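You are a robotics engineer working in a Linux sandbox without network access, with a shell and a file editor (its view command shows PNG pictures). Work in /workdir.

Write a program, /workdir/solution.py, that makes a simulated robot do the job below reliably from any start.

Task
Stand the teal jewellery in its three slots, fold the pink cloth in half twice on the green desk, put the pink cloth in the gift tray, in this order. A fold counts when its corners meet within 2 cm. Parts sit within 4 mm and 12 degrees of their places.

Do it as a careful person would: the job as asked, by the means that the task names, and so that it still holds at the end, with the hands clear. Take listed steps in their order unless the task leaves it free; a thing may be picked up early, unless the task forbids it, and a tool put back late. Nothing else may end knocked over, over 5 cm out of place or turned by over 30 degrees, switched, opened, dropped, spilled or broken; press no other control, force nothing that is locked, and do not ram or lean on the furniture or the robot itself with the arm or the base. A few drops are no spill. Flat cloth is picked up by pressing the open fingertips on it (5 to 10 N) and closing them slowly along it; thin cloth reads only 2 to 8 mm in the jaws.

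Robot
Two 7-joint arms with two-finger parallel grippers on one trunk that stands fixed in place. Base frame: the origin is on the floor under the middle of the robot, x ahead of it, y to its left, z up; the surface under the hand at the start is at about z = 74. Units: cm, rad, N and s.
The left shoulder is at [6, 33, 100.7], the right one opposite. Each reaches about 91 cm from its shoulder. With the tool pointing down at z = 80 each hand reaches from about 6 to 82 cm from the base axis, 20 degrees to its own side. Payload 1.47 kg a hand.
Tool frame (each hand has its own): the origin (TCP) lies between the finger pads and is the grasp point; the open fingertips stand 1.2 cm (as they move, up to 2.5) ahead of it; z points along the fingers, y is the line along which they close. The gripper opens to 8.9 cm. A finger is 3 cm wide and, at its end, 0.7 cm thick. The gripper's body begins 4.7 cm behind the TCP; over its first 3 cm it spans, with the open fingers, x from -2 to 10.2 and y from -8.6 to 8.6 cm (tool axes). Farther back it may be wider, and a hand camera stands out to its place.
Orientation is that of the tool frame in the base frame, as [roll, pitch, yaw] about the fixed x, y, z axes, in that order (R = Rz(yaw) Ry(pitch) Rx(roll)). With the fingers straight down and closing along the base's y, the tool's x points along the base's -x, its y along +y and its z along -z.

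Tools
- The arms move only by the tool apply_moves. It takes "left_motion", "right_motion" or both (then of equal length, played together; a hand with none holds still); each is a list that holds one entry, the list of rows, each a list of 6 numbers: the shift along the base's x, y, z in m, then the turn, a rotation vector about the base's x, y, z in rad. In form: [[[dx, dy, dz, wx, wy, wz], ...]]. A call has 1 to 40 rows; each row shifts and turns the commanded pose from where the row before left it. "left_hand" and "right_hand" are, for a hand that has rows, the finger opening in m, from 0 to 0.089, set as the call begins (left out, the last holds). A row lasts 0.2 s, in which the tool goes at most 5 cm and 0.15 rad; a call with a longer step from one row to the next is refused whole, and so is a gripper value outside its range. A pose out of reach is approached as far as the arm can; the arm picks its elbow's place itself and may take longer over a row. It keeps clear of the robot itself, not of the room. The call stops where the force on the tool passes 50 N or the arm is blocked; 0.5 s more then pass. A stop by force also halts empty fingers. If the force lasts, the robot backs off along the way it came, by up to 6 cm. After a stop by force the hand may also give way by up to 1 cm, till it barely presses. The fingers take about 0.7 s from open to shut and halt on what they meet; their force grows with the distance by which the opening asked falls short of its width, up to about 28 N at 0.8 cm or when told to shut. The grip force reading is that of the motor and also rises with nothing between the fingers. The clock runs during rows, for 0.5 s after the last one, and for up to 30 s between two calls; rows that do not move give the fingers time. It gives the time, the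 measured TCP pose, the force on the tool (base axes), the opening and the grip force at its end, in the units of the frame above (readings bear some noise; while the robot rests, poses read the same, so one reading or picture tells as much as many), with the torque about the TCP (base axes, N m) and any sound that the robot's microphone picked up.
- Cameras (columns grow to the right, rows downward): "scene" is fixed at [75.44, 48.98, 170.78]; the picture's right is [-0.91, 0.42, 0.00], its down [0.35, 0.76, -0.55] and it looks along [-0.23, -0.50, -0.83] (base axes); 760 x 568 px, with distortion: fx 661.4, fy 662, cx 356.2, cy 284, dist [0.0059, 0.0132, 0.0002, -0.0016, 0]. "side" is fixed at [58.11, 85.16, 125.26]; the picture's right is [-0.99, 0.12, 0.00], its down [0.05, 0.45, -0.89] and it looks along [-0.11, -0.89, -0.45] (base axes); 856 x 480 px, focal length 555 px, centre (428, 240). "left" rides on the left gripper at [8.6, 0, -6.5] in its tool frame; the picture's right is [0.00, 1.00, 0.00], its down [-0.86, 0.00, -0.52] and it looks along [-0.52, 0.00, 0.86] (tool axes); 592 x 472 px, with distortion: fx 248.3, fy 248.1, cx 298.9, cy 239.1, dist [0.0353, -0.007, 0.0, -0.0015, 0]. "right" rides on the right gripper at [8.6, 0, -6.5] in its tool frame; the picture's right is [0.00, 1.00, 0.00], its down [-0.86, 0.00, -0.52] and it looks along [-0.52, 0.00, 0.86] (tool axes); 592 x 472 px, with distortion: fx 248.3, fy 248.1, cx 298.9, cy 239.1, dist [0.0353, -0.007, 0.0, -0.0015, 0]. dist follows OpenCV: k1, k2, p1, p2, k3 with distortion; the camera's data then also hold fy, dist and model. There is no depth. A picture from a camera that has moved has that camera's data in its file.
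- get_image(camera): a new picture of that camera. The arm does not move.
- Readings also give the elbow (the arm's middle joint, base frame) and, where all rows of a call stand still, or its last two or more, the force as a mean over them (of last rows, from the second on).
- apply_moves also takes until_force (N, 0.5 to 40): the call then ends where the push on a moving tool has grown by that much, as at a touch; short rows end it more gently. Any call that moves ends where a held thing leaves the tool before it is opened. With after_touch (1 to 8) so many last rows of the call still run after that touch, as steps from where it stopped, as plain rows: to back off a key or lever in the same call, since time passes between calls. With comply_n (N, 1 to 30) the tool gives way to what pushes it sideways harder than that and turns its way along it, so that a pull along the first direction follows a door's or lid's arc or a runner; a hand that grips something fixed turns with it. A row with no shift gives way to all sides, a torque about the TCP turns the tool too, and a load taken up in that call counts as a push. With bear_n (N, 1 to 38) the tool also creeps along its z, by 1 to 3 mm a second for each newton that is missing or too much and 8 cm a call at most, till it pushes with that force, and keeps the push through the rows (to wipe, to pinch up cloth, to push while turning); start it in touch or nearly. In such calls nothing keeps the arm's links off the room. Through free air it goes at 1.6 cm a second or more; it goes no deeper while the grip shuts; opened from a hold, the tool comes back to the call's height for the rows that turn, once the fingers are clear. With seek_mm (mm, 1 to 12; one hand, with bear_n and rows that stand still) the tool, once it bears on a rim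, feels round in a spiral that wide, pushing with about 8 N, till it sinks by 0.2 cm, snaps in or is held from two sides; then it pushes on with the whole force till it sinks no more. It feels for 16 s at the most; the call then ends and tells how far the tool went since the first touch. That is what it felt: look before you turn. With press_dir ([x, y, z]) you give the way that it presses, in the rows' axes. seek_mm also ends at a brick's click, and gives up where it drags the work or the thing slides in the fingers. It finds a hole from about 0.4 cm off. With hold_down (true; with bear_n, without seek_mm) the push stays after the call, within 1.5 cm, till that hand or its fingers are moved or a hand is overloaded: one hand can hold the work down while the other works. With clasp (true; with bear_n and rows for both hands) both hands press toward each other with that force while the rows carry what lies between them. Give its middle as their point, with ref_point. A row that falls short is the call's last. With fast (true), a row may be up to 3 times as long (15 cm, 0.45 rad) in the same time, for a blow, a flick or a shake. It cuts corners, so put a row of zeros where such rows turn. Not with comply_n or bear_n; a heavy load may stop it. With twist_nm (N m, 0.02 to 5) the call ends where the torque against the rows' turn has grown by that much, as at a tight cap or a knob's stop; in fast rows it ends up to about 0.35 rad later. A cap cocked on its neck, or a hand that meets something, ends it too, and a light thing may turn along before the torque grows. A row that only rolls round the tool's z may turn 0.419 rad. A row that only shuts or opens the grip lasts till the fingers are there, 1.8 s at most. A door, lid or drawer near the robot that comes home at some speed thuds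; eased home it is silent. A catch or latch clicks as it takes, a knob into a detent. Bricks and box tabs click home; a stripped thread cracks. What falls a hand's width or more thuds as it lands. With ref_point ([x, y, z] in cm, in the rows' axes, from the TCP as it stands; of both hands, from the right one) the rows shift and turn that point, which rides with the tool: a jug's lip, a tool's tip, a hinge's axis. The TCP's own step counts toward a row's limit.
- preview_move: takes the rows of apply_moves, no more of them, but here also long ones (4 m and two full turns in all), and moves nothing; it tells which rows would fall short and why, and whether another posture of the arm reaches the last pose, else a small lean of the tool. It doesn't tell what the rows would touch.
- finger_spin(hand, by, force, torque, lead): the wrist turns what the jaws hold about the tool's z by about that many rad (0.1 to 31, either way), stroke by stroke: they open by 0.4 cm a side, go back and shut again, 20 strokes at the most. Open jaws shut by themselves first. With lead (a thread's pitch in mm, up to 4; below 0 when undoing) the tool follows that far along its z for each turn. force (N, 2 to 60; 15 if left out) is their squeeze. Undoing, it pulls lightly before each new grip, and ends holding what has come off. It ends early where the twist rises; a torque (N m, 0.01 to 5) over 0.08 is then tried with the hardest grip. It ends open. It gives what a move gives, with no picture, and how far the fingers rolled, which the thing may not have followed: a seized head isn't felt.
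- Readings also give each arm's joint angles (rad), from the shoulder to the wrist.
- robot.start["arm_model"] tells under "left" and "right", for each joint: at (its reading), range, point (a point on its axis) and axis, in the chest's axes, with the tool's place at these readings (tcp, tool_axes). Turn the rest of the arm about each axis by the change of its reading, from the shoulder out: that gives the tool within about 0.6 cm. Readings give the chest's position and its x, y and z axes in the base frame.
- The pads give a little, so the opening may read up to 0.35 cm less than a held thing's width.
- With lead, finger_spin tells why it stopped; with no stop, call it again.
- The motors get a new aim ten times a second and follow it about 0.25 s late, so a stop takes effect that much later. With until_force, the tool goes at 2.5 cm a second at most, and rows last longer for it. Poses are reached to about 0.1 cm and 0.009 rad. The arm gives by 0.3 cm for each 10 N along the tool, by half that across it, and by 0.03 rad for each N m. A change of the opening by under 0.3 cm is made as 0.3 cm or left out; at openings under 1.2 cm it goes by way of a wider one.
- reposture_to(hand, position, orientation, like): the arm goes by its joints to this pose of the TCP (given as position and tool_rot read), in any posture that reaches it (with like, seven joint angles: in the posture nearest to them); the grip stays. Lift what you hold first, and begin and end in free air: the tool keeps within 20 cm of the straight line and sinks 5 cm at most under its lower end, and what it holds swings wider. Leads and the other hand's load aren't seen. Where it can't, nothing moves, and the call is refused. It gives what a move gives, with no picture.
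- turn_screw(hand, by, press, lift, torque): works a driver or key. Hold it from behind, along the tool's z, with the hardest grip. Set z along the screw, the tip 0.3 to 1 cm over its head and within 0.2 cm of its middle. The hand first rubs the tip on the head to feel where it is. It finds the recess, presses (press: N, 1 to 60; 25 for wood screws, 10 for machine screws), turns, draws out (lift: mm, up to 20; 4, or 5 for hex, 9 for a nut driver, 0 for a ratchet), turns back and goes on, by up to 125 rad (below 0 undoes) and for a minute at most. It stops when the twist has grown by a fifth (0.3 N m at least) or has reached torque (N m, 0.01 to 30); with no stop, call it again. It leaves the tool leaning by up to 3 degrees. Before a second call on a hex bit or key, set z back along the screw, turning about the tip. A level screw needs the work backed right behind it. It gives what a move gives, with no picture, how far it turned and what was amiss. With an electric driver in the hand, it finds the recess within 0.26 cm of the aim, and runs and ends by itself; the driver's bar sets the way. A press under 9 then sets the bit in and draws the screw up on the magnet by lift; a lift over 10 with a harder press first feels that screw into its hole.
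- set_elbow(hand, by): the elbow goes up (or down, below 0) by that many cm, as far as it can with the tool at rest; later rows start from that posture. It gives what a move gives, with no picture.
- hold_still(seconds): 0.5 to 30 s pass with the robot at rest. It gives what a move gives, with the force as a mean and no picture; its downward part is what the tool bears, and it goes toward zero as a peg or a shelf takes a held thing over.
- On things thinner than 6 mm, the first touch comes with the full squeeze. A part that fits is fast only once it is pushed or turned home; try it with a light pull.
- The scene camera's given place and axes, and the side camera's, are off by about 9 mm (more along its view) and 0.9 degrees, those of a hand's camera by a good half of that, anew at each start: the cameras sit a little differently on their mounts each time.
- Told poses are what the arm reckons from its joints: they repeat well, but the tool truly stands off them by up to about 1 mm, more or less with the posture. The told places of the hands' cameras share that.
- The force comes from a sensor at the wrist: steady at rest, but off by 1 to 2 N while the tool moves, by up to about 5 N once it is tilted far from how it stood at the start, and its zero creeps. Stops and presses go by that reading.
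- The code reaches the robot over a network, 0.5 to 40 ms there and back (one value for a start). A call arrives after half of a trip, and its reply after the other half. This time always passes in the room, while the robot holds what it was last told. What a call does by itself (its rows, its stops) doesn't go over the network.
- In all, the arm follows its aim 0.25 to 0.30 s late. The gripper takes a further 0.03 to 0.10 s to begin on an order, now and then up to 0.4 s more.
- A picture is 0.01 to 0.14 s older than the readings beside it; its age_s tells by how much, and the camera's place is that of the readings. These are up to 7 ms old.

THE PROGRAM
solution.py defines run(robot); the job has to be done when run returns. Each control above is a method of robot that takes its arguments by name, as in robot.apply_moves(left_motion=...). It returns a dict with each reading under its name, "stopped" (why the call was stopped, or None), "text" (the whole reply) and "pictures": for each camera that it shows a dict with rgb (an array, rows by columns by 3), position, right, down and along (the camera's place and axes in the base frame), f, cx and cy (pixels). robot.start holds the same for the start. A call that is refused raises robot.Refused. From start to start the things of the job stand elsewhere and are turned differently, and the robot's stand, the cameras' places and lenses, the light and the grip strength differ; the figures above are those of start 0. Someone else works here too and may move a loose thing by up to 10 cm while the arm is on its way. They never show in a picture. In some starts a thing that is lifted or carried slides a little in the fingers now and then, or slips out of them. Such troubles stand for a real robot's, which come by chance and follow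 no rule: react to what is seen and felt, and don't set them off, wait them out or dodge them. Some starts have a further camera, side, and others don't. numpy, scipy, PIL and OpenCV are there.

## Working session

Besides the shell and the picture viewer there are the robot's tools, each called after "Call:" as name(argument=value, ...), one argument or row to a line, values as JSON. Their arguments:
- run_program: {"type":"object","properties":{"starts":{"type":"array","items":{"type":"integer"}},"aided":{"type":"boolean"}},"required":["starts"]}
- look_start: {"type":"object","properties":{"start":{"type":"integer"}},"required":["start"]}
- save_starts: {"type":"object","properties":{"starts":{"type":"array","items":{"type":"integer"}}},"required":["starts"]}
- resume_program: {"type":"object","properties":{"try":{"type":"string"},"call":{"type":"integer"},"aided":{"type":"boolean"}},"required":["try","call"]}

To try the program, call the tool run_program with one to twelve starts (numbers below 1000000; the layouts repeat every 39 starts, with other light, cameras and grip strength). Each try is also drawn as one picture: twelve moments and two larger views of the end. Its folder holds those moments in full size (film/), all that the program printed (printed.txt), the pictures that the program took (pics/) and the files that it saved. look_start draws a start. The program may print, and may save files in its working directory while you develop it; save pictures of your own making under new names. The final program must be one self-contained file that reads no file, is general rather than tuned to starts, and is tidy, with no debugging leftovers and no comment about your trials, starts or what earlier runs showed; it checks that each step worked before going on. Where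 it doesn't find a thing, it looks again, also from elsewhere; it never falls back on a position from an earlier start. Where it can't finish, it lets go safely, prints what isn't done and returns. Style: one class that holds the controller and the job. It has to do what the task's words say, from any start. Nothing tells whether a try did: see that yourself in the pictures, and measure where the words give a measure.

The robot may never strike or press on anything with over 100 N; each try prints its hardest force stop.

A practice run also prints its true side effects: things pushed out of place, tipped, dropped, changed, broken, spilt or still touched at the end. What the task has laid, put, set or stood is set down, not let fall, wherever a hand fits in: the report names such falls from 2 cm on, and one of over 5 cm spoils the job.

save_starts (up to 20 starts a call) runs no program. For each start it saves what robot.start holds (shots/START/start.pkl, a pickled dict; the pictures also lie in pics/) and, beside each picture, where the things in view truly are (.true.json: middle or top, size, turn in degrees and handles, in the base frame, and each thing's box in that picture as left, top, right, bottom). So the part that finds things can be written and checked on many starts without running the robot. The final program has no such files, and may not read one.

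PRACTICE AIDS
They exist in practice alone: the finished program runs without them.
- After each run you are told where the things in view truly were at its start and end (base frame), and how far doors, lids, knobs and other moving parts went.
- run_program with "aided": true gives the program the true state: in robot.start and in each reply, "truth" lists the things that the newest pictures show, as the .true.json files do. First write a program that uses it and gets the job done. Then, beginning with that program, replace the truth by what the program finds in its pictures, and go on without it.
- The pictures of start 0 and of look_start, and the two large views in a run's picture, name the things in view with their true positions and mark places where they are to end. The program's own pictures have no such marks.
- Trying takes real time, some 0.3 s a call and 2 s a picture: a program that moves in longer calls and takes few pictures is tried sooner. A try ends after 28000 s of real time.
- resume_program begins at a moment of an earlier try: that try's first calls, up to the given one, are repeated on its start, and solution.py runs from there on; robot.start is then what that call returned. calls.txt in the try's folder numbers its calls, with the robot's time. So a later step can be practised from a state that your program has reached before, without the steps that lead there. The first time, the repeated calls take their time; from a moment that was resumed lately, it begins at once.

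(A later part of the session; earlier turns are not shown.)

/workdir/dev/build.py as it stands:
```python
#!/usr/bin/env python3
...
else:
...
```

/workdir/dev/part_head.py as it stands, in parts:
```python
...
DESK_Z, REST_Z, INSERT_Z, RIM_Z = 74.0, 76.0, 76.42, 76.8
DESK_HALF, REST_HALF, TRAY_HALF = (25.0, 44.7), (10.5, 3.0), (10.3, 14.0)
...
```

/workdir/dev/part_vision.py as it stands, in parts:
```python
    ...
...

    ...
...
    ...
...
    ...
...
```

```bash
        """A hand camera's picture with its lens, its colour masks and the part that the fingers leave free."""
        rgb = np.asarray(shot["rgb"], np.float32)
        red, blue, _ = np.moveaxis(shades(cv2.GaussianBlur(rgb, (0, 0), 0.8)), -1, 0)
        view = dict(hand=hand, rgb=rgb, position=np.array(shot["position"]), lens=shot.get("dist", np.zeros(5)),
                    axes=Rotation.from_matrix([shot["right"], shot["down"], shot["along"]]).as_matrix(),
                    focal=np.array([shot["f"], shot.get("fy", shot["f"])]), centre=np.array([shot["cx"], shot["cy"]]),
                    teal=red < -0.3, pink=(red > 0.2) & (red + 2 * blue > 0.15),
                    green=(abs(red + 0.06) < 0.15) & (abs(blue + 0.14) < 0.14) & (rgb[..., 1] > 50))
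        free = np.zeros(rgb.shape[:2], np.uint8)
        free[1:int(0.85 * len(free)), 1:-1] = 1
        gap = self.opening(hand) / 2
        tip = TIP + 0.5 - 0.06 * gap ** 2
        finger = [(gap - 0.5, tip), (gap + 1.3, tip), (gap - 0.5, -5), (gap / 2 + 7, -5), (gap / 2 + 5, -2.5)]
        for side in (-1, 1):
            hull = np.array([(x, side * y, z) for x in (-2, 2) for y, z in finger])
            pixels = self.project(view, self.position(hand) + hull @ self.axes(hand).T)
            cv2.fillConvexPoly(free, cv2.convexHull(pixels[pixels[:, 1] > 0].astype(np.int32)), 0)
        view["free"] = free > 0
        view["bare"] = view["free"] & ~grow(view["teal"] | view["pink"], 2)
        return view

    def camera(self, view, mount=None):
        """Place and axes of the camera, corrected for how it sits on its mount."""
        mount = self.mount[view["hand"]] if mount is None else mount
        return view["position"] + mount[:3] @ view["axes"], turn(mount[3:]).T @ view["axes"]

    def project(self, view, points, mount=None):
        eye, axes = self.camera(view, mount)
        local = (points - eye) @ axes.T
        x, y = np.moveaxis(local[..., :2] / np.maximum(local[..., 2:], 1e-3), -1, 0)
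        k1, k2, p1, p2, k3 = view["lens"]
        r = np.minimum(x * x + y * y, 3)
        gain = 1 + r * (k1 + r * (k2 + r * k3))
        bent = np.stack([x * gain + 2 * p1 * x * y + p2 * (r + 2 * x * x),
                         y * gain + 2 * p2 * x * y + p1 * (r + 2 * y * y)], -1)
        return np.where((r < 3)[..., None], bent * view["focal"] + view["centre"], -999)

    @staticmethod
    def sample(image, pixels):
        """Colours or mask values at a two-dimensional array of pixel positions."""
        values = cv2.remap(image.astype(np.float32), pixels.astype(np.float32), None, cv2.INTER_LINEAR)
        return values > 0.5 if image.dtype == bool else values

    def from_above(self, view, low, high, cell, z, *layers):
        """A grid of points at height z, and layers of the picture as they look there."""
        xs, ys = np.arange(low[0], high[0], cell), np.arange(low[1], high[1], cell)
        grid = np.stack(np.meshgrid(xs, ys, [z], indexing="ij"), -1)[:, :, 0]
        pixels = self.project(view, grid)
        return [grid] + [self.sample(view[layer], pixels) for layer in layers]

    def on_desk(self, points, margin=0.0):
        return (np.abs(unplace(self.pose["desk"], points)[..., :2]) < np.array(DESK_HALF) - margin).all(-1)

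    def match(self, view, name, centre, span, yaws, cell):
        """The pose near `centre` at which the thing's looks correlate best with the picture, and how well."""
        z, patches = LOOKS[name]
        radius = np.hypot(*patches[0][1])
        low, high = centre[:2] - span - radius, centre[:2] + span + radius
        grid, rgb, seen = self.from_above(view, low, high, cell, z, "rgb", "bare")
        seen = (seen & self.on_desk(grid)).astype(np.float32)
        image = shades(rgb) * seen[..., None]
        half = int(radius / cell)
        window = grid[:2 * half + 1, :2 * half + 1] - grid[half, half]

        def slide(layer, stencil):
            return cv2.matchTemplate(np.ascontiguousarray(layer), stencil.astype(np.float32), cv2.TM_CCORR)

        best = (None, -1.0)
        for yaw in yaws:
            local = (window @ turn(UP * yaw))[..., :2]
            looks, inside = np.zeros(window.shape), np.zeros(window.shape[:2])
            for middle, size, colour in patches:
                patch = (np.abs(local - middle) < size).all(-1)
                looks[patch], inside[patch] = shades(colour), 1
            count = slide(seen, inside) + 1
            image_sum = np.array([slide(image[..., k], inside) for k in range(3)])
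            looks_sum = np.array([slide(seen, looks[..., k]) for k in range(3)])
            shared = slide(image, looks) - (image_sum * looks_sum).sum(0) / count
            image_spread = slide((image ** 2).sum(-1), inside) - (image_sum ** 2).sum(0) / count
            looks_spread = slide(seen, (looks ** 2).sum(-1)) - (looks_sum ** 2).sum(0) / count
            spread = np.sqrt(np.abs(np.maximum(image_spread, looks_spread / 4) * looks_spread)) + 1e-2
            score = shared / spread * np.minimum(count / inside.sum() / 0.6, 1)
            i, j = np.unravel_index(np.argmax(score), score.shape)
            if score[i, j] > best[1]:
                best = (np.r_[grid[i + half, j + half, :2], yaw], score[i, j])
        return best

    def edges(self, view, name, pose, reach):
        """Where the picture shows the points of a thing's outline, looked for within `reach` of that pose."""
        eye = unplace(pose, self.camera(view)[0])
        model = []
        for middle, half, z_without, z_within, step in OUTLINES[name]:
            for k in range(4):
                out, along = unit(k * np.pi / 2), unit((k + 1) * np.pi / 2)
                depth, length = half[k % 2], half[1 - k % 2]
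                z = z_without if (eye - at(middle, 0)) @ out > depth else z_within
                if z is not None:
                    offsets = np.linspace(-0.85, 0.85, int(np.clip(4 * length, 1, 24)) + 2)[1:-1] * length
                    model += [np.r_[at(middle, z) + depth * out + o * along, out, step, depth] for o in offsets]
        local, out, step, depth = np.split(np.array(model), [3, 6, 9], axis=1)
        points, out = place(pose, local), out @ turn(UP * pose[2]).T
        pixels = self.project(view, points)
        along = self.project(view, points + 0.05 * np.cross(UP, out)) - pixels
        along /= np.linalg.norm(along, axis=1, keepdims=True) + 1e-9
        across = along[:, ::-1] * [-1, 1]
        scale = (across * (self.project(view, points + 0.05 * out) - pixels)).sum(1, keepdims=True) / 0.05
        across *= np.sign(scale)
        offsets = np.arange(-24, 24.1, 0.5)
        near = np.abs(offsets) <= np.maximum(np.minimum(reach, depth) * np.abs(scale), 2)
        scan = pixels[:, None] + offsets[:, None] * across[:, None]
        colours = np.mean([self.sample(view["rgb"], scan + k * along[:, None]) for k in (-1.5, -0.5, 0.5, 1.5)], 0)
        slope = -2 * gaussian_filter1d((colours * step[:, None]).sum(-1), 1.6, axis=1, order=1)
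        peak = np.argmax(np.where(near, slope, -np.inf), 1).clip(1, len(offsets) - 2)
        before, top, after = (slope[np.arange(len(peak)), peak + k] for k in (-1, 0, 1))
        offset = offsets[peak] + 0.25 * (before - after) / np.minimum(before - 2 * top + after, -1e-6)
        visible = (self.sample(view["bare"], scan) | ~near).all(1)
        found = visible & (top > 2) & (top >= before) & (top >= after)
        return dict(view=view, name=name, local=local[found], across=across[found], visible=visible.sum(),
                    pixels=(pixels + offset[:, None] * across)[found])

    def misfit(self, edges, pose, mount=None):
        pixels = self.project(edges["view"], place(pose, edges["local"]), mount)
        return ((pixels - edges["pixels"]) * edges["across"]).sum(1)

    def fit(self, view, name, pose, reaches=(0.8, 0.4, 0.2), share=0.55):
        """The thing's pose from its edges in one picture, or None if too few of them agree."""
        for reach in reaches:
            edges, start = self.edges(view, name, pose, reach), pose
            if len(edges["local"]) < 12:
                return None
            pose = least_squares(lambda p: np.r_[self.misfit(edges, p), (p - start) * [1, 1, 10]], start,
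                                 loss="cauchy").x
        return pose if (np.abs(self.misfit(edges, pose)) < 1.5).sum() > share * edges["visible"] else None

    def search(self, view, name):
        """The thing's pose anywhere on the desk, or None."""
        yaws = np.radians(np.arange(0, 360 if name == "tray" else 180, 6))
        pose, score = self.match(view, name, self.pose["desk"], np.array(DESK_HALF), yaws, 0.5)
        if score < 0.6:
            return None
        pose = self.match(view, name, pose, 1.5, pose[2] + np.radians([-4, -2, 0, 2, 4]), 0.25)[0]
        pose = self.fit(view, name, pose, share=0.3)
        if pose is not None and name == "rest":
            flipped = pose + [0, 0, np.pi]
            if name in self.pose:
                return pose if np.cos(pose[2] - self.pose[name][2]) > 0 else flipped
            return max(pose, flipped, key=lambda p: sum(self.likeness(view, *self.stand(n, p), n) for n in PIECES))
        return pose

    def find_desk(self, views):
        """The desk's pose, from the place where its outline encloses the most green, then from its edges."""
        cell, votes = 0.5, 0
        for view in views:
            grid, green, bare = self.from_above(view, (10, -90), (115, 70), cell, DESK_Z, "green", "bare")
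            votes = votes + np.where(green, 1.0, -0.5) * bare
        size = np.round(np.array(DESK_HALF) * 2 / cell).astype(int)
        fall = np.linspace(1, 0, size[0])[:, None] ** 2 * np.ones(size)
        score = cv2.matchTemplate(votes.astype(np.float32), fall.astype(np.float32), cv2.TM_CCORR)
        i, j = np.unravel_index(np.argmax(score), score.shape)
        pose = np.r_[grid[i, j, :2] + DESK_HALF, 0]
        fits = [self.fit(view, "desk", pose, (2, 0.8, 0.4), 0.3) for view in views]
        fits = [fit for fit in fits if fit is not None]
        return np.mean(fits, 0) if fits else None

    def calibrate(self, views):
        """Fit the camera mounts and the poses of desk, rest and tray to all pictures together."""
        names, sightings = list(OUTLINES), []
        for view in views:
            for name in names:
                pose = self.pose[name]
                if name != "desk":
                    pose, score = self.match(view, name, pose, 2.5, pose[2] + np.radians([-2, 0, 2]), 0.25)
                    if score < 0.55:
                        continue
                pose = self.fit(view, name, pose, (2, 0.8, 0.4) if name == "desk" else (0.8, 0.4, 0.2), 0.3)
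                if pose is not None:
                    sightings.append(self.edges(view, name, pose, 0.25))

        def unpack(x):
            return dict(zip(SIDE, x[:12].reshape(2, 6))), dict(zip(names, x[12:].reshape(-1, 3)))

        def misfits(x):
            mounts, poses = unpack(x)
            return np.concatenate([mount / MOUNT_SPREAD for mount in mounts.values()]
                                  + [self.misfit(e, poses[e["name"]], mounts[e["view"]["hand"]]) for e in sightings])

        x = np.concatenate([*self.mount.values(), *(self.pose[name] for name in names)])
        for loss in ("soft_l1", "cauchy"):
            x = least_squares(misfits, x, loss=loss, f_scale=0.8, x_scale="jac", max_nfev=40).x
            self.mount, self.pose = unpack(x)
            sightings = [self.edges(e["view"], e["name"], self.pose[e["name"]], 0.25) for e in sightings]

    def overview(self, hand, y):
        return np.array([self.pose["desk"][0] - 15, y, 104.5]), tool(0, np.radians(25))

    def locate(self, name, hand):
        """Find the rest or the tray anew: from above its last place, then from across the desk."""
        middle = self.pose["desk"][1]
        poses = [self.overview(hand, middle + SIDE[hand] * y) for y in (20, 5, 32)]
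        if name in self.pose:
            target = at(self.pose[name], DESK_Z)
            poses.insert(0, self.viewpoint(hand, target, bearing(hand, target), 24))
        for goal in poses:
            self.travel({hand: goal})
            pose = self.search(self.picture(hand), name)
            if pose is not None:
                self.pose[name] = pose
                return
        raise RuntimeError(f"the {name} was not found")

    def survey(self):
        """Find the desk, the rest and the tray, and learn how the hand cameras sit on their mounts."""
        views = [self.view(hand, self.now["pictures"][hand]) for hand in SIDE]
        for hand in SIDE:
            self.unwind(hand, np.array([36, 22 * SIDE[hand], 105.0]), tool(0, np.radians(20)))
            views.append(self.picture(hand))
        desk = self.find_desk(views)
        if desk is None:
            raise RuntimeError("the desk was not found")
        self.pose["desk"] = desk
        things = {"left": "rest", "right": "tray"}
        self.travel({hand: self.overview(hand, desk[1] + 22 * SIDE[hand]) for hand in SIDE})
        for hand, name in things.items():
            views.append(self.picture(hand))
            pose = self.search(views[-1], name)
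            if pose is None:
                self.locate(name, hand)
            else:
                self.pose[name] = pose
        for facing in (-1.3, 1.3):
            self.travel({hand: self.viewpoint(hand, at(self.pose[name], REST_Z), facing, 17)
                         for hand, name in things.items()})
            views += [self.picture(hand) for hand in SIDE]
        self.calibrate(views)
        self.origin = dict(self.pose)

E
cat > dev/part_jewel.py <<'E'
    # ------------------------------------------------------------- jewellery

    def stand(self, name, pose=None):
        """Centre and axis of a piece on the rest."""
        pose = self.pose["rest"] if pose is None else pose
        return place(pose, PIECES[name]["stand"]), unit(pose[2] + np.pi / 2)

    def seat(self, name):
        """Centre and axis of a piece in its slot."""
        piece, pose = PIECES[name], self.pose["tray"]
        return place(pose, (piece["slot"], SLOT_Y, piece["stand"][2] + INSERT_Z - REST_Z)), unit(pose[2] + np.pi / 2)

    def silhouette(self, view, centre, axis, name):
        piece, angles = PIECES[name], np.linspace(0, 2 * np.pi, 40, endpoint=False)[:, None]
        first = np.cross(axis, UP if abs(axis[2]) < 0.9 else unit(0))
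        first /= np.linalg.norm(first)
        rim = centre + piece["radius"] * (np.cos(angles) * first + np.sin(angles) * np.cross(axis, first))
        pixels = self.project(view, np.r_[rim - axis * piece["width"] / 2, rim + axis * piece["width"] / 2])
        mask, pixels = np.zeros(view["teal"].shape, np.uint8), pixels[pixels[:, 0] > -999]
        if len(pixels) > 2:
            cv2.fillConvexPoly(mask, cv2.convexHull(np.int32(pixels * 16)), 1, shift=4)
        return mask > 0

    def likeness(self, view, centre, axis, name):
        """How much of the piece's silhouette is teal, less what is teal just outside it."""
        shape = self.silhouette(view, centre, axis, name)
        shown = np.arange(len(shape))[:, None] < 0.85 * len(shape)
        inside, border = shape & shown, grow(shape, 4) & ~shape & shown
        return (view["teal"][inside].sum() - view["teal"][border].sum()) / (inside.sum() + 1)

    def grasp_pose(self, name, centre, facing, tilt):
        """The tool pose that takes a standing piece by its faces with the fingertips clear of what it stands in."""
        piece, axes = PIECES[name], tool(facing, tilt)
        sunk = REST_Z + 0.45 - piece["stand"][2] + FINGER * np.sin(abs(tilt))
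        return centre - (TIP + max(piece["radius"] - 2, sunk / np.cos(tilt))) * axes[:, 2], axes

    def plan_piece(self, name):
        """Facings at the rest and at the slot, the tilt for both, and the reach and room that this leaves."""
        def best(centre, axis, tilt):
            options = []
            for facing in heading(axis) + np.array([1, -1]) * np.pi / 2:
                position, axes = self.grasp_pose(name, centre, facing, tilt)
                spare = min(self.spare("right", position + dz * UP, axes) for dz in (0, 3))
                off_line = abs(wrap(facing - bearing("right", centre)))
                options.append((min(spare, 3) if off_line < 2.6 else -np.inf, -off_line, facing))
            return max(options)

        plans = []
        for tilt in np.radians(np.arange(0, 36 if name != "ring" else 21, 5)):
            source, target = best(*self.stand(name), tilt), best(*self.seat(name), tilt)
            plans.append(dict(source=source[2], target=target[2], tilt=tilt, spare=min(source[0], target[0])))
        return max(plans, key=lambda plan: min(plan["spare"], 1.5))

    def look_closely(self, thing, position, axes, back, height):
        """Hover near a grasp or a slot and refine the thing's pose; the picture, or None if it has moved."""
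        hover = position - back * axes[:, 0] - height * axes[:, 2]
        self.travel({"right": (hover, axes)}, height=position[2] + 5)
        self.call("hold_still", seconds=0.5)
        view = self.picture("right")
        pose = self.fit(view, thing, self.pose[thing], (0.6, 0.3, 0.15))
        if pose is None:
            return None
        self.pose[thing] = pose
        return view

    def pick_piece(self, name):
        """Take a piece off the rest; the plan that it was taken by."""
        width = PIECES[name]["width"]
        for _ in range(4):
            plan = self.plan_piece(name)
            self.grip(["right"], width + 2.4, rows=1)
            position, axes = self.grasp_pose(name, self.stand(name)[0], plan["source"], plan["tilt"])
            view = self.look_closely("rest", position, axes, 1, 10)
            if view is None or self.likeness(view, *self.stand(name), name) < 0.4:
                self.locate("rest", "right")
                continue
            centre, axis = self.stand(name)
            facing = plan["source"] + wrap(2 * (heading(axis) + np.pi / 2 - plan["source"])) / 2
            position, axes = self.grasp_pose(name, centre, facing, plan["tilt"])
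            self.go("right", (position + 3 * UP, axes))
            if self.go("right", (position, axes), step=0.5, until_force=3):
                self.grip(["right"], max(width - 0.8, 0))
                plan["offset"] = (centre - self.position("right")) @ self.axes("right")
            self.shift("right", 2.5 * UP, step=1)
            if abs(self.opening("right") - width + 0.15) < 0.3:
                return plan
            self.shift("right", 6 * UP)
        raise RuntimeError(f"the {name} could not be taken")

    def offset_in_jaws(self, view, name, guess):
        """Where the piece's centre is in the tool frame, or None if it is not between the fingers."""
        position, axes = self.position("right"), self.axes("right")

        def unlike(xz):
            return -self.likeness(view, position + axes @ [xz[0], 0, xz[1]], axes[:, 1], name)

        start = guess[[0, 2]]
        best = minimize(unlike, start, method="Nelder-Mead",
                        options=dict(initial_simplex=start + [[0, 0], [0.4, 0], [0, 0.4]], xatol=0.02, fatol=0.002))
        return np.array([best.x[0], 0, best.x[1]]) if best.fun < -0.4 else None

    def insert_piece(self, name, plan):
        """Stand the held piece in its slot; true if it went in."""
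        offset, facing = plan["offset"] * [1, 0, 1], plan["target"]
        for _ in range(3):
            axes = tool(facing, plan["tilt"])
            view = self.look_closely("tray", self.seat(name)[0] - axes @ offset, axes, 3, 9)
            if view is not None:
                break
            self.locate("tray", "right")
            facing = self.plan_piece(name)["target"]
        else:
            return False
        self.note("offset", offset, self.offset_in_jaws(view, name, offset))
        centre, axis = self.seat(name)
        axes = tool(facing + wrap(2 * (heading(axis) + np.pi / 2 - facing)) / 2, plan["tilt"])
        seated = centre - axes @ offset
        depth = INSERT_Z - centre[2] + PIECES[name]["radius"]
        self.go("right", (seated + (depth + 3) * UP, axes), (seated + (depth + 0.5) * UP, axes), step=2.5)
        for aside in np.array([0, 1, -1, 2, -2, 3, -3]) * 0.07:
            above = seated + aside * axis + (depth + 0.3) * UP
            self.go("right", (above, axes), step=0.5)
            self.go("right", (at(above, seated[2] - 0.6), axes), step=0.2, until_force=5)
            self.note("touch", aside, self.position("right") - seated, self.force("right"))
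            if self.position("right")[2] < seated[2] + depth / 2:
                break
            self.shift("right", 0.4 * UP)
        else:
            return False
        self.grip(["right"], PIECES[name]["width"] + 2)
        self.shift("right", 6 * UP, step=2)
        return True

    def stand_jewellery(self):
        self.go_home("left")
        for name in PIECES:
            if not self.insert_piece(name, self.pick_piece(name)):
                raise RuntimeError(f"the {name} did not go into its slot")

E
cat > dev/part_cloth.py <<'E'
E
cat > dev/part_tail.py <<'E'
    # ------------------------------------------------------------------- job

    def run(self):
        try:
            self.survey()
            self.stand_jewellery()
            self.todo.pop(0)
        except (RuntimeError, self.robot.Refused) as trouble:
            print(f"Stopped: {trouble}. Not done: {'; '.join(self.todo)}.")
        self.go_home(*SIDE)


def run(robot):
    Job(robot).run()
E
cat > dev/part_debug.py <<'E'

import pickle, time, traceback
np.set_printoptions(precision=2, suppress=True, linewidth=200)
class Dev(Job):
    def __init__(self, robot):
        super().__init__(robot); self.n = 0; self.T = {}; self.calls = 0; self.t0 = time.time()
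        self.f = open('log.txt', 'w', buffering=1); self.see(robot.start)
    def see(self, o):
        if o.get('truth'): self.T.update({t['name']: t for t in o['truth']})
    def note(self, *a):
        print(f"{self.now['clock']:6.1f} #{self.calls}", *[np.round(x, 2) if isinstance(x, (float, np.ndarray)) else x for x in a], file=self.f)
    def call(self, control, **k):
        o = super().call(control, **k); self.see(o); self.calls += 1
        hs = [h for h in SIDE if h + '_motion' in k or k.get('hand') == h]
        for h in hs:
            print(f"   {self.now['clock']:6.1f} #{self.calls} {control[:5]} {h[0]} n{len(k.get(h + '_motion', [[]])[0])}", self.position(h), 'F', self.force(h), 'w', self.opening(h), self.now[h + '_gripper_force'],
                  'q', np.array(self.now[h + '_joint angles']), (o.get('stopped') or '')[:70], *[l[:110] for l in o['text'].split('\n') if 'reach' in l or 'sound' in l or 'heard' in l or 'short' in l], file=self.f)
        return o
    def view(self, hand, shot):
        v = super().view(hand, shot); self.n += 1; v['n'] = self.n
        cv2.imwrite(f'p{self.n:03d}_{hand}.jpg', shot['rgb'][..., ::-1], [cv2.IMWRITE_JPEG_QUALITY, 92])
        state = {k: x for k, x in self.now.items() if k.startswith(('left_', 'right_', 'clock'))}
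        pickle.dump(dict(shot, hand=hand, state=state, truth=dict(self.T), mount=dict(self.mount), pose=dict(self.pose), origin=dict(self.origin), calls=self.calls), open(f'p{self.n:03d}_{hand}.pkl', 'wb'))
        c = self.T.get('pink cloth')
        self.note('pic', self.n, hand, *([c['own_corners'], c['lies_open']] if c and self.cloth_log else []))
        return v
    cloth_log = False
    def calibrate(self, views):
        super().calibrate(views); self.note('mount', self.mount, self.pose)
def run(robot):
    job = Dev(robot)
    try: MAIN(job)
    except Exception: traceback.print_exc(file=job.f); print(traceback.format_exc()[-400:])
    job.note('real', time.time() - job.t0)
def MAIN(job): job.run()
E
cat > dev/build.py <<'E'
#!/usr/bin/env python3
"""build.py final | dev [extra.py]"""
import sys,re
d='/workdir/dev/'
s=''.join(open(d+f'part_{p}.py').read() for p in('head','motion','vision','jewel','cloth','tail'))
if sys.argv[1]=='final':
    s=re.sub(r'^ *self\.note\(.*\)\n','',s,flags=re.M)
    open(d+'job_final.py','w').write(s)
else:
    s+=open(d+'part_debug.py').read()
    open(d+'job.py','w').write(s)
    for f in sys.argv[2:]: s+='\n'+open(f).read()
open('/workdir/solution.py','w').write(s)
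E
cat > dev/off.py <<'E'
"""offline Job"""
import sys,glob,pickle,time,os; sys.path.insert(0,'/workdir/dev')
from job import *
from montage import mont,save
import types
class Off(Job):
    def __init__(s,start=None):
        super().__init__(types.SimpleNamespace(start=start or {}))
    def note(s,*a): print(*a)
    def load(s,f,full=True):
        P=pickle.load(open(f,'rb')); s.now.update(P['state']); s.P=P
        if full and 'mount' in P: s.mount=dict(P['mount']); s.pose=dict(P['pose']); s.origin=dict(P['origin'])
        return s.view('left' if 'left' in os.path.basename(f) else 'right',P)
def tposes(T): return {'tray':np.r_[T['blue gift tray']['centre'][:2],np.radians(T['blue gift tray']['yaw'])],'rest':np.r_[T['jewellery rest']['centre'][:2],np.radians(T['jewellery rest']['yaw'])],'desk':np.r_[T['green desk']['top'][:2],0]}
E
python3 dev/build.py dev; cat > dev/t3.py <<'E'
from off import *
from truth import *
for s in range(40):
    S=start(s); j=Off(S); vs=[j.view(h,S['pictures'][h]) for h in SIDE]; tp=tposes(truth(s))
    d=j.find_desk(vs); print(s,None if d is None else np.round(d-tp['desk'],1),end='; ')
print()
for d in sorted(glob.glob('runs/022_start*')):
    S=pickle.load(open(d+'/start.pkl','rb')); j=Off(S); vs=[j.view(h,S['pictures'][h]) for h in SIDE]
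    fs=sorted(glob.glob(d+'/p*.pkl')); vs+=[j.load(f) for f in fs]; tp=tposes(j.P['truth']); t0=time.time()
    j.pose['desk']=j.find_desk(vs[:4]); a=j.search(vs[4],'tray'); b=j.search(vs[9],'rest'); j.pose.update(tray=a,rest=b)
    if a is None or b is None: print(d,a,b); continue
    j.calibrate([vs[i] for i in (0,1,2,3,5,7,10,11)])
    f=lambda n:np.r_[(j.pose[n]-tp[n])[:2],np.degrees(wrap((j.pose[n]-tp[n])[2]))]
    print(d,f('desk'),f('tray'),f('rest'),j.mount['right']*[1,1,1,57,57,57],j.mount['left']*[1,1,1,57,57,57],round(time.time()-t0,1))
E
python3 dev/t3.py
```

```text
0 [-2.   0.2  0. ]; 1 [-0.4  0.2 -0. ]; 2 None; 3 None; 4 [-0.   1.4  0. ]; 5 [ 0.1 -0.2  0. ]; 6 [ 0.2 -0.1 -0. ]; 7 [-1.6  1.7  0. ]; 8 [-0.4 -0.4  0. ]; 9 [-0.5 -0.5 -0. ]; 10 None; 11 None; 12 [ 0.3 -0.3 -0. ]; 13 [1.6 0.3 0. ]; 14 [ 0.5 -0.7  0. ]; 15 [-0.3  0.3 -0. ]; 16 [-0.3 -0.2 -0. ]; 17 [-0.2 -0.4  0. ]; 18 [ 1.7 -0.4 -0. ]; 19 [ 0.3 -0.5  0. ]; 20 None; 21 [-0.7  0.   0. ]; 22 [-0.6  0.6  0. ]; 23 [-0.4  0.2 -0. ]; 24 None; 25 [-0.1 -0.8  0. ]; 26 None; 27 None; 28 [1.5 0.2 0. ]; 29 [ 0.5 -0.6  0. ]; 30 None; 31 None; 32 [-0.7 -0.7 -0. ]; 33 [ 0.5 -0.4  0. ]; 34 [0.9 0.1 0. ]; 35 [0.1 0.4 0. ]; 36 [-0.4 -0.7 -0. ]; 37 None; 38 None; 39 [0.  0.5 0. ]; 
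runs/022_start1 [-0.08 -0.04 -0.09] [-0.09 -0.12 -0.25] [-0.03  0.06 -0.23] [-0.11  0.42 -1.99  0.02  0.8  -0.33] [-0.06  0.03 -0.29 -0.25  0.36  0.05] 3.3
runs/022_start11 [ 0.02 -0.03 -0.03] [-0.01 -0.09 -0.15] [-0.03  0.1   0.24] [-0.15  0.47 -0.56  0.03  0.55 -0.08] [-0.03 -0.31 -0.53 -0.05  0.05  0.41] 3.3
runs/022_start14 [-0.04  0.06 -0.09] [-0.08 -0.02  0.15] [-0.11  0.04  0.24] [ 0.37  0.03 -1.09 -0.38 -0.13 -0.3 ] [ 0.6  -0.12 -0.35 -0.07  0.33  0.54] 3.0
runs/022_start18 [ 0.11 -0.03  0.02] [ 0.1  -0.02  0.37] [ 0.07 -0.06 -0.19] [-0.23 -0.44  0.66 -0.02  0.15  0.17] [-0.42 -0.07 -0.22 -0.39  0.39 -0.45] 3.1
runs/022_start22 [ 0.08 -0.08  0.01] [-0.07 -0.08  0.2 ] [ 0.    0.08 -0.13] [-0.08 -0.43 -0.6  -0.34  0.39  0.26] [-0.14  0.02 -0.05 -0.21 -0.34 -0.04] 3.0
runs/022_start24 [0.11 0.06 0.11] [0.12 0.14 0.31] [ 0.02 -0.    0.44] [-0.48 -0.06  0.11  0.33  0.05 -0.09] [ 0.71  0.03 -0.14 -0.15  0.43  0.09] 3.2
runs/022_start25 [ 0.1   0.11 -0.08] [-0.05  0.01  0.03] [0.06 0.12 0.05] [-0.75 -0.17 -0.62  0.25 -0.61 -0.16] [ 0.11  0.07 -1.18 -0.2   0.49  0.17] 3.1
runs/022_start28 [ 0.07 -0.06  0.08] [ 0.08 -0.05  0.27] [-0.03 -0.02  0.01] [-0.01  0.08 -0.59 -0.34 -0.1  -0.15] [ 0.19 -0.25  0.2   0.17  0.42  0.03] 3.3
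runs/022_start3 [ 0.01 -0.1  -0.2 ] [-0.1  -0.06  0.17] [ 0.01  0.02 -0.63] [-0.32  0.09  0.35 -0.74 -0.29 -0.12] [ 0.18  0.31 -0.3  -0.02 -0.2  -0.03] 3.2
runs/022_start35 [ 0.03 -0.06  0.09] [0.04 0.07 0.05] [-0.11 -0.06  0.12] [-0.1  -0.34 -0.38  0.41 -0.2   0.01] [ 0.28  0.28 -0.13  0.04 -0.81 -0.41] 2.9
runs/022_start38 [ 0.09 -0.1   0.13] [0.   0.01 0.54] [ 0.04 -0.18 -0.04] [-0.27  0.25 -1.51 -0.11 -0.14 -0.2 ] [ 0.54  0.1  -0.24 -0.11 -0.25  0.23] 3.3
runs/022_start9 [ 0.04 -0.02 -0.01] [-0.02 -0.05  0.4 ] [-0.07  0.09  0.23] [-0.09 -0.23 -0.27 -0.25  0.03  0.07] [ 0.51  0.32  0.03  0.25 -0.19  0.82] 3.0
```

```bash
cd /workdir; python3 - <<'E'
s=open('dev/part_vision.py').read()
a=s.index('    def find_desk'); b=s.index('        fits = [self.fit(view, "desk"')
s=s[:a]+'''    def find_desk(self, views):
        """The desk's pose, from where its front part parts green from the rest best, then from its edges."""
        cell, border, votes = 0.5, 12, 0
        for view in views:
            grid, green, bare = self.from_above(view, (8, -95), (95, 75), cell, DESK_Z, "green", "bare")
            votes = votes + np.where(green, 1.0, -1.0) * bare
        front = np.ones((2 * border, int(2 * DESK_HALF[1] / cell)), np.float32)
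        stencil = np.pad(front, ((border, 0), (border, border)), constant_values=-1)
        score = cv2.matchTemplate(np.sign(votes).astype(np.float32), stencil, cv2.TM_CCORR)
        i, j = np.unravel_index(np.argmax(score), score.shape)
        pose = np.r_[grid[i + border, j + border, :2] + DESK_HALF, 0]
'''+s[b:]
open('dev/part_vision.py','w').write(s)
E
python3 dev/build.py dev; python3 dev/t3.py | cut -c1-900 | head -3
```

```text
0 [-1.7 -0.2 -0. ]; 1 [-1.7  0.2 -0. ]; 2 [-0.6  0.2 -0. ]; 3 [-0.4  0.1 -0. ]; 4 [-0.1 -0.5  0. ]; 5 [ 0.1 -0.2  0. ]; 6 [ 0.2 -0.1 -0. ]; 7 [-1.6  1.7  0. ]; 8 [-0.4 -0.4  0. ]; 9 [-0.5 -0.5 -0. ]; 10 [ 0.1  1.3 -0. ]; 11 [-0.1 -0.1 -0. ]; 12 [ 0.3 -0.3 -0. ]; 13 None; 14 [-2.   1.3 -0. ]; 15 [-0.3  0.3 -0. ]; 16 [-0.3 -0.2 -0. ]; 17 [-0.2 -0.4  0. ]; 18 [-0.3 -0.4 -0. ]; 19 [ 0.3 -0.5  0. ]; 20 [ 0.5 -0.3  0. ]; 21 [0.2 1.  0. ]; 22 [-0.6  0.6  0. ]; 23 [-0.4  0.2 -0. ]; 24 [ 0.3 -0.4 -0. ]; 25 [-0.1  0.3  0. ]; 26 [-0.1 -0.2  0. ]; 27 None; 28 [-0.1  0.2  0. ]; 29 [-0.9 -0.5  0. ]; 30 [-0.3  5.6 -0. ]; 31 [ 0.5 -0.5 -0. ]; 32 [-0.3 -1.1 -0. ]; 33 [ 0.5 -0.4  0. ]; 34 [0.9 0.1 0. ]; 35 [0.1 0.4 0. ]; 36 [-0.7 -0.4  0. ]; 37 [-1.   0.1 -0. ]; 38 [-0.4  0.4  0. ]; 39 [0.  0.5 0. ]; 
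runs/022_start1 [-0.08 -0.04 -0.1 ] [-0.08 -0.12 -0.26] [-0.03  0.06 -0.22] [-0.11  0.42 -1.99  0.02  0.8  -0.33] [-0.06  0.03 -0.29 -0.25  0.36  0.05] 3.2
runs/022_start11 [ 0.02 -0.03 -0.03] [-0.01 -0.09 -0.15] [-0.03  0.1   0.24] [-0.15  0.47 -0.56  0.03  0.55 -0.08] [-0.03 -0.31 -0.53 -0.05  0.05  0.41] 3.3
```

Call:
run_program(
  starts=[3,9,14,25],
)

```text
start 3: the program ran to its end; ended at 105 s after 69 calls; force stops 0; side effects: none; picture: runs/023_start3/film.png
truly, at the start (base frame, cm): blue gift tray middle [50.3, -32.3, 75.4], turned -14.0 degrees; teal resin bangle middle [37.0, 15.5, 78.2], turned 96.0 degrees; teal resin ring middle [37.7, 8.1, 76.5], turned 96.0 degrees; teal resin pendant middle [38.2, 2.8, 76.7], turned 96.0 degrees; pink cloth middle [61.0, 11.0, 75.7], its own corners [[67.9, 5.0, 74.1], [58.1, 7.6, 74.1], [59.4, 23.1, 75.2], [66.7, 21.3, 74.1]], 27% lying open; green desk top [54.9, -11.2, 74.0], turned -90.0 degrees; gift tray top [49.5, -35.9, 74.4], turned -14.0 degrees; jewellery rest middle [37.5, 10.3, 75.0], turned -84.0 degrees
truly, at the end (base frame, cm): blue gift tray middle [50.2, -32.3, 75.4], turned -13.0 degrees; teal resin bangle middle [46.9, -21.3, 78.6], turned -14.0 degrees; teal resin ring middle [54.5, -23.0, 76.9], turned -13.0 degrees; teal resin pendant middle [59.7, -24.3, 77.1], turned -13.0 degrees; pink cloth middle [61.0, 11.0, 75.7], its own corners [[67.9, 5.0, 74.1], [58.1, 7.6, 74.1], [59.4, 23.1, 75.2], [66.7, 21.3, 74.1]], 27% lying open; green desk top [54.9, -11.2, 74.0], turned -90.0 degrees; gift tray top [49.4, -35.9, 74.4], turned -13.0 degrees; jewellery rest middle [37.5, 10.3, 75.0], turned -84.0 degrees

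start 9: the program ran to its end; ended at 99 s after 63 calls; force stops 0; side effects: none; picture: runs/023_start9/film.png
truly, at the start (base frame, cm): blue gift tray middle [73.8, -28.4, 75.4], turned 50.0 degrees; teal resin bangle middle [55.8, 21.9, 78.2], turned 89.0 degrees; teal resin ring middle [55.7, 14.5, 76.5], turned 89.0 degrees; teal resin pendant middle [55.7, 9.2, 76.7], turned 89.0 degrees; pink cloth middle [76.6, 14.3, 75.8], its own corners [[83.7, 7.4, 74.1], [74.1, 12.8, 74.2], [75.2, 26.1, 74.1], [84.8, 22.6, 74.1]], 24% lying open; green desk top [74.9, -1.2, 74.0], turned -90.0 degrees; gift tray top [76.6, -30.8, 74.4], turned 50.0 degrees; jewellery rest middle [55.8, 16.7, 75.0], turned -91.0 degrees
truly, at the end (base frame, cm): blue gift tray middle [73.8, -28.5, 75.4], turned 50.0 degrees; teal resin bangle middle [62.5, -26.6, 78.6], turned 50.0 degrees; teal resin ring middle [67.6, -20.5, 76.9], turned 50.0 degrees; teal resin pendant middle [70.8, -16.5, 77.1], turned 50.0 degrees; pink cloth middle [76.6, 14.3, 75.8], its own corners [[83.7, 7.4, 74.1], [74.1, 12.8, 74.2], [75.2, 26.1, 74.1], [84.8, 22.6, 74.1]], 24% lying open; green desk top [74.9, -1.2, 74.0], turned -90.0 degrees; gift tray top [76.7, -30.9, 74.4], turned 50.0 degrees; jewellery rest middle [55.8, 16.7, 75.0], turned -91.0 degrees

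start 14: the program ran to its end; ended at 73 s after 48 calls; force stops 0; side effects: gt pendant is still touched; picture: runs/023_start14/film.png
truly, at the start (base frame, cm): blue gift tray middle [68.5, -22.3, 75.4], turned -48.0 degrees; teal resin bangle middle [50.2, 25.1, 78.2], turned 104.0 degrees; teal resin ring middle [52.0, 17.9, 76.5], turned 104.0 degrees; teal resin pendant middle [53.3, 12.7, 76.7], turned 104.0 degrees; pink cloth middle [72.5, 18.4, 75.8], its own corners [[72.8, 7.4, 74.1], [67.4, 18.2, 74.1], [80.2, 28.4, 74.1], [73.5, 26.5, 76.2]], 23% lying open; green desk top [64.9, -11.2, 74.0], turned -90.0 degrees; gift tray top [65.7, -24.8, 74.4], turned -48.0 degrees; jewellery rest middle [51.5, 20.0, 75.0], turned -76.0 degrees; door lever middle [92.2, 51.2, 102.1], turned to -0.0 degrees (shut 0.0, open 40.0)
truly, at the end (base frame, cm): blue gift tray middle [69.6, -22.4, 75.4], turned -47.0 degrees; teal resin bangle middle [50.2, 25.1, 78.2], turned 104.0 degrees; teal resin ring middle [52.0, 17.9, 76.5], turned 104.0 degrees; teal resin pendant middle [34.0, -37.9, 100.7], turned -1.0 degrees; pink cloth middle [72.5, 18.4, 75.8], its own corners [[72.8, 7.4, 74.1], [67.4, 18.2, 74.1], [80.2, 28.4, 74.1], [73.5, 26.5, 76.2]], 23% lying open; green desk top [64.9, -11.2, 74.0], turned -90.0 degrees; gift tray top [66.9, -24.9, 74.4], turned -47.0 degrees; jewellery rest middle [51.5, 20.0, 75.0], turned -76.0 degrees
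truly, parts that move: door lever turns from 0 (shut) to 40 (open) degrees: -0 at the start, -0 to -0 on the way, -0 at the end
Stopped: the pendant did not go into its slot. Not done: stand the jewellery in its slots; fold the cloth twice; put the cloth in the tray.

start 25: the program ran to its end; ended at 117 s after 68 calls; force stops 0; side effects: none; picture: runs/023_start25/film.png
truly, at the start (base frame, cm): blue gift tray middle [54.5, -44.8, 75.4], turned 107.0 degrees; teal resin bangle middle [39.7, 1.6, 78.2], turned 110.0 degrees; teal resin ring middle [42.3, -5.3, 76.5], turned 110.0 degrees; teal resin pendant middle [44.1, -10.3, 76.7], turned 110.0 degrees; pink cloth middle [59.4, -0.1, 75.5], its own corners [[66.0, -10.8, 74.1], [55.6, -5.3, 74.1], [56.6, 12.2, 74.1], [59.9, 9.9, 74.3]], 30% lying open; green desk top [54.9, -21.2, 74.0], turned -90.0 degrees; gift tray top [58.1, -43.7, 74.4], turned 107.0 degrees; jewellery rest middle [41.5, -3.3, 75.0], turned -70.0 degrees
truly, at the end (base frame, cm): blue gift tray middle [54.4, -44.7, 75.4], turned 107.0 degrees; teal resin bangle middle [46.4, -52.6, 78.6], turned -73.0 degrees; teal resin ring middle [44.3, -45.5, 76.9], turned -74.0 degrees; teal resin pendant middle [42.7, -40.5, 77.1], turned -74.0 degrees; pink cloth middle [59.4, -0.1, 75.5], its own corners [[66.0, -10.8, 74.1], [55.6, -5.3, 74.1], [56.6, 12.2, 74.1], [59.9, 9.9, 74.3]], 30% lying open; green desk top [54.9, -21.2, 74.0], turned -90.0 degrees; gift tray top [58.0, -43.6, 74.4], turned 107.0 degrees
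```

```bash
cd /workdir; grep -hE "touch|offset|real" runs/023_start{3,9,25}/log.txt; cut -c1-220 runs/023_start14/log.txt | sed -n 1,200p
```

```text
  41.6 #25 offset [ 0.08 -0.    2.54] [-0.63  0.    3.25]
  46.5 #28 touch 0.0 [ 0.06 -0.05 -0.05] [ 0.4 -0.6  0.4]
  65.6 #41 offset [ 0.02 -0.    2.31] [-0.77  0.    2.96]
  69.2 #44 touch 0.0 [0.01 0.07 0.67] [ 0.1 -0.4 -0.4]
  73.0 #47 touch 0.07 [ 0.04  0.04 -0.01] [ 0.  -0.6  0.2]
  92.1 #60 offset [0.09 0.   4.23] [0.09 0.   4.36]
  95.7 #63 touch 0.0 [0.01 0.02 1.56] [-0.1 -0.3 -0.5]
 100.0 #66 touch 0.07 [0.07 0.12 0.04] [ 0.2 -0.4 -0.1]
 104.7 #69 real 262.31
  40.8 #25 offset [ 0.05 -0.    2.47] [-1.16  0.    4.35]
  46.1 #28 touch 0.0 [ 0.06  0.02 -0.01] [ 0.2 -0.3  0.4]
  63.0 #41 offset [-0.01  0.    2.4 ] [-1.64  0.    4.19]
  67.5 #44 touch 0.0 [-0.   -0.03 -0.04] [0.3 0.1 0.2]
  86.9 #57 offset [0.01 0.   4.31] [-0.56  0.    4.99]
  93.1 #60 touch 0.0 [ 0.11  0.05 -0.01] [-0.1  0.1  0.2]
  98.5 #63 real 241.0
  50.6 #30 offset [0.02 0.   3.27] [-0.33  0.    3.52]
  55.6 #33 touch 0.0 [-0.03 -0.01 -0.02] [ 0.  -0.9  0.5]
  78.8 #46 offset [-0.01  0.    2.46] [-0.23  0.    2.57]
  83.1 #49 touch 0.0 [-0.   -0.05 -0.04] [ 0.2 -0.4  0.5]
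 106.1 #62 offset [0.07 0.   4.3 ] [-0.08  0.    4.34]
 111.2 #65 touch 0.0 [-0.01  0.04 -0.04] [ 0.2 -0.2  0.3]
 116.6 #68 real 300.43
   0.0 #0 pic 1 left
   0.0 #0 pic 2 right
      4.3 #1 repos l n0 [ 36.03  22.01 105.  ] F [0.3 0.1 0.1] w 8.88 0.0 q [ 0.43 -0.83  0.01  2.58 -0.16  1.08  0.49] 
   4.3 #2 pic 3 left
      8.4 #3 repos r n0 [ 36.04 -21.97 104.97] F [0.2 0.3 0.2] w 8.88 0.0 q [ 0.42 -0.83  0.02  2.58 -0.15  1.08  0.49] 
   8.4 #4 pic 4 right
     10.4 #5 apply l n6 [ 49.27  11.84 104.45] F [-0.4  0.  -0.1] w 8.88 0.0 q [ 0.38 -0.27  0.14  2.23 -0.24  0.81  0.66] 
     10.4 #5 apply r n6 [ 49.3  -32.18 104.5 ] F [0.  0.2 0.4] w 8.88 0.2 q [ 0.34 -0.49 -0.28  2.42 -0.22  0.78  0.19] 
  10.4 #6 pic 5 left
  10.4 #7 pic 6 right
     14.9 #8 apply l n13 [51.3  20.92 93.  ] F [-0.1  0.2  0.1] w 8.88 0.0 q [ 0.39  0.03 -0.13  2.11  0.01  0.99 -1.05] 
     14.9 #8 apply r n13 [ 68.24 -22.64  92.92] F [-0.1  0.1 -0.1] w 8.88 0.1 q [ 0.33  0.6  -0.23  1.33  0.13  1.23  1.4 ] 
  14.9 #9 pic 7 left
  14.9 #10 pic 8 right
     20.1 #11 apply l n23 [51.27 20.96 93.01] F [0. 0. 0.] w 8.88 0.0 q [ 0.4   0.04 -0.14  2.11  0.01  0.99  1.55] 
     20.1 #11 apply r n23 [ 68.21 -22.63  92.99] F [-0.1  0.1  0. ] w 8.88 0.1 q [ 0.02  0.6   0.21  1.32 -0.13  1.23 -1.06] 
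  20.1 #12 pic 9 left
  20.1 #13 pic 10 right
  20.1 #13 mount {'left': array([ 0.47, -0.09, -0.35, -0.  ,  0.01,  0.01]), 'right': array([ 0.46,  0.08, -1.08, -0.01, -0.  , -0.  ])} {'desk': array([ 64.89, -11.15,  -0.  ]), 'rest': array([51.39, 20.05,  4.96]), 'tr
     25.6 #14 apply l n13 [ 33.95  39.97 103.97] F [0.2 0.1 0.1] w 8.88 0.0 q [ 0.39 -0.75 -0.45  2.39 -0.3   1.46  0.09] 
     26.9 #15 apply r n1 [ 68.22 -22.66  92.98] F [-0.1  0.2  0.2] w 3.08 0.0 q [ 0.02  0.6   0.21  1.32 -0.13  1.23 -1.06] 
     29.3 #16 apply r n9 [55.33  4.77 86.98] F [-0.1 -0.1  1. ] w 3.08 0.0 q [-0.02  0.62  0.61  1.73  0.37  0.77 -1.59] 
  30.3 #18 pic 11 right
     31.5 #19 apply r n2 [53.69 11.05 82.42] F [-0.5  0.5  1.2] w 3.08 0.1 q [ 0.13  0.75  0.59  1.68  0.33  0.64 -1.53] 
     33.5 #20 apply r n7 [53.75 10.92 79.26] F [-0.1 -0.3  0.8] w 3.08 0.1 q [ 0.14  0.81  0.58  1.67  0.32  0.59 -1.55] 
     35.0 #21 apply r n3 [53.7  10.91 79.25] F [-0.4 -0.2  0.8] w 0.71 24.7 q [ 0.14  0.81  0.58  1.68  0.32  0.59 -1.55] 
     36.1 #22 apply r n3 [53.64 10.89 81.77] F [-0.1 -0.1  0.6] w 0.71 24.4 q [ 0.13  0.76  0.59  1.68  0.32  0.63 -1.52] 
     41.7 #23 apply r n25 [ 74.39 -13.94  85.33] F [ 0.1  0.8 -0.1] w 0.71 24.4 q [ 0.84  0.94 -0.66  1.3  -0.1   0.83  1.36] 
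  42.7 #25 pic 12 right
  42.7 #25 offset [0.13 0.   3.2 ] [-0.6   0.    3.73]
     44.6 #26 apply r n5 [ 77.94 -19.65  81.43] F [-0.2  0.8 -0.7] w 0.71 24.8 q [ 0.7   1.04 -0.62  1.23 -0.07  0.75  1.29] 
     45.8 #27 apply r n3 [ 78.04 -19.65  81.23] F [ 0.   0.9 -0.1] w 0.71 24.7 q [ 0.69  1.05 -0.62  1.22 -0.07  0.75  1.29] 
     47.4 #28 apply r n13 [ 78.39 -19.64  80.97] F [0.2 0.7 0.6] w 0.71 25.6 q [ 0.68  1.06 -0.61  1.19 -0.06  0.76  1.29] stopped in row 6 (right hand): the force on the tool changed by as muc
  47.4 #28 touch 0.0 [-1.04 -0.01  1.31] [0.2 0.7 0.6]
     48.1 #29 apply r n1 [ 77.9  -19.59  81.27] F [ 0.2  0.8 -0.4] w 0.71 25.5 q [ 0.69  1.04 -0.62  1.23 -0.07  0.75  1.29] 
     49.5 #30 apply r n4 [ 78.01 -19.56  81.27] F [ 0.   0.6 -0.4] w 0.71 25.3 q [ 0.69  1.05 -0.62  1.22 -0.07  0.75  1.29] 
     51.1 #31 apply r n14 [ 78.33 -19.58  80.95] F [0.5 0.7 0.7] w 0.71 25.0 q [ 0.68  1.07 -0.62  1.19 -0.07  0.76  1.29] stopped in row 6 (right hand): the force on the tool changed by as muc
  51.1 #31 touch 0.07 [-1.1   0.05  1.29] [0.5 0.7 0.7]
     51.9 #32 apply r n1 [ 77.89 -19.6   81.22] F [ 0.2  0.7 -0.3] w 0.71 25.4 q [ 0.7   1.04 -0.62  1.23 -0.07  0.75  1.29] 
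     53.0 #33 apply r n3 [ 78.06 -19.67  81.26] F [ 0.1  0.8 -0.3] w 0.71 24.6 q [ 0.69  1.05 -0.62  1.22 -0.07  0.75  1.29] 
     54.6 #34 apply r n13 [ 78.37 -19.67  80.95] F [0.4 0.6 0.4] w 0.69 25.1 q [ 0.68  1.06 -0.62  1.21 -0.07  0.74  1.29] stopped in row 5 (right hand): the force on the tool changed by as muc
  54.6 #34 touch -0.07 [-1.06 -0.04  1.29] [0.4 0.6 0.4]
     55.3 #35 apply r n1 [ 77.88 -19.67  81.21] F [ 0.1  0.6 -0.4] w 0.69 25.0 q [ 0.7   1.04 -0.62  1.24 -0.07  0.73  1.3 ] 
     56.7 #36 apply r n4 [ 78.08 -19.51  81.34] F [ 0.1  0.5 -0.3] w 0.69 25.1 q [ 0.69  1.05 -0.61  1.21 -0.07  0.76  1.29] 
     58.3 #37 apply r n14 [ 78.39 -19.55  80.95] F [0.1 1.  0.5] w 0.69 24.9 q [ 0.68  1.07 -0.61  1.19 -0.07  0.76  1.29] stopped in row 6 (right hand): the force on the tool changed by as muc
  58.3 #37 touch 0.14 [-1.04  0.08  1.29] [0.1 1.  0.5]
     59.1 #38 apply r n1 [ 77.91 -19.55  81.26] F [ 0.   0.8 -0.3] w 0.69 25.2 q [ 0.69  1.04 -0.62  1.22 -0.07  0.75  1.29] 
     60.2 #39 apply r n3 [ 78.08 -19.78  81.24] F [ 0.4  0.8 -0.3] w 0.69 24.7 q [ 0.69  1.05 -0.62  1.22 -0.07  0.75  1.29] 
     61.8 #40 apply r n13 [ 78.4  -19.75  80.95] F [0.5 0.6 0.5] w 0.69 24.6 q [ 0.68  1.06 -0.61  1.19 -0.07  0.76  1.29] stopped in row 5 (right hand): the force on the tool changed by as muc
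  61.8 #40 touch -0.14 [-1.03 -0.12  1.29] [0.5 0.6 0.5]
     62.6 #41 apply r n1 [ 77.86 -19.75  81.22] F [ 0.3  0.5 -0.6] w 0.69 25.2 q [ 0.69  1.04 -0.62  1.23 -0.07  0.75  1.29] 
     63.9 #42 apply r n4 [ 78.05 -19.45  81.27] F [ 0.1  0.9 -0.2] w 0.69 24.6 q [ 0.69  1.05 -0.62  1.21 -0.07  0.76  1.29] 
     65.5 #43 apply r n14 [ 78.4  -19.48  80.96] F [-0.3  0.5  2.2] w 0.69 24.9 q [ 0.68  1.07 -0.61  1.19 -0.07  0.76  1.3 ] stopped in row 6 (right hand): the force on the tool changed by as muc
  65.5 #43 touch 0.21 [-1.03  0.15  1.3 ] [-0.3  0.5  2.2]
     66.3 #44 apply r n1 [ 77.93 -19.48  81.22] F [ 0.   0.7 -0.4] w 0.69 24.7 q [ 0.7   1.04 -0.62  1.23 -0.07  0.75  1.3 ] 
     67.4 #45 apply r n3 [ 78.06 -19.77  81.31] F [-0.1  0.9 -0.2] w 0.69 24.5 q [ 0.69  1.04 -0.62  1.23 -0.07  0.75  1.29] 
     69.1 #46 apply r n13 [ 78.39 -19.75  80.94] F [0.3 0.5 0.6] w 0.69 24.7 q [ 0.68  1.06 -0.61  1.21 -0.07  0.74  1.29] stopped in row 6 (right hand): the force on the tool changed by as muc
  69.1 #46 touch -0.21 [-1.04 -0.12  1.28] [0.3 0.5 0.6]
     69.9 #47 apply r n1 [ 77.79 -19.82  81.25] F [ 0.3  0.7 -0.3] w 0.69 24.5 q [ 0.7   1.03 -0.62  1.25 -0.08  0.73  1.29] 
     73.2 #48 apply l n14 [ 34.01  40.05 103.98] F [-0.1  0.2  0. ] w 8.88 0.0 q [ 0.39 -0.75 -0.45  2.39 -0.3   1.46  0.08] 
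     73.2 #48 apply r n14 [ 34.01 -37.86 103.89] F [ 0.1  0.1 -0.2] w 0.69 25.1 q [ 0.72 -0.87 -0.59  2.39 -0.45  1.54  0.33] 
  73.2 #48 real 215.38
```

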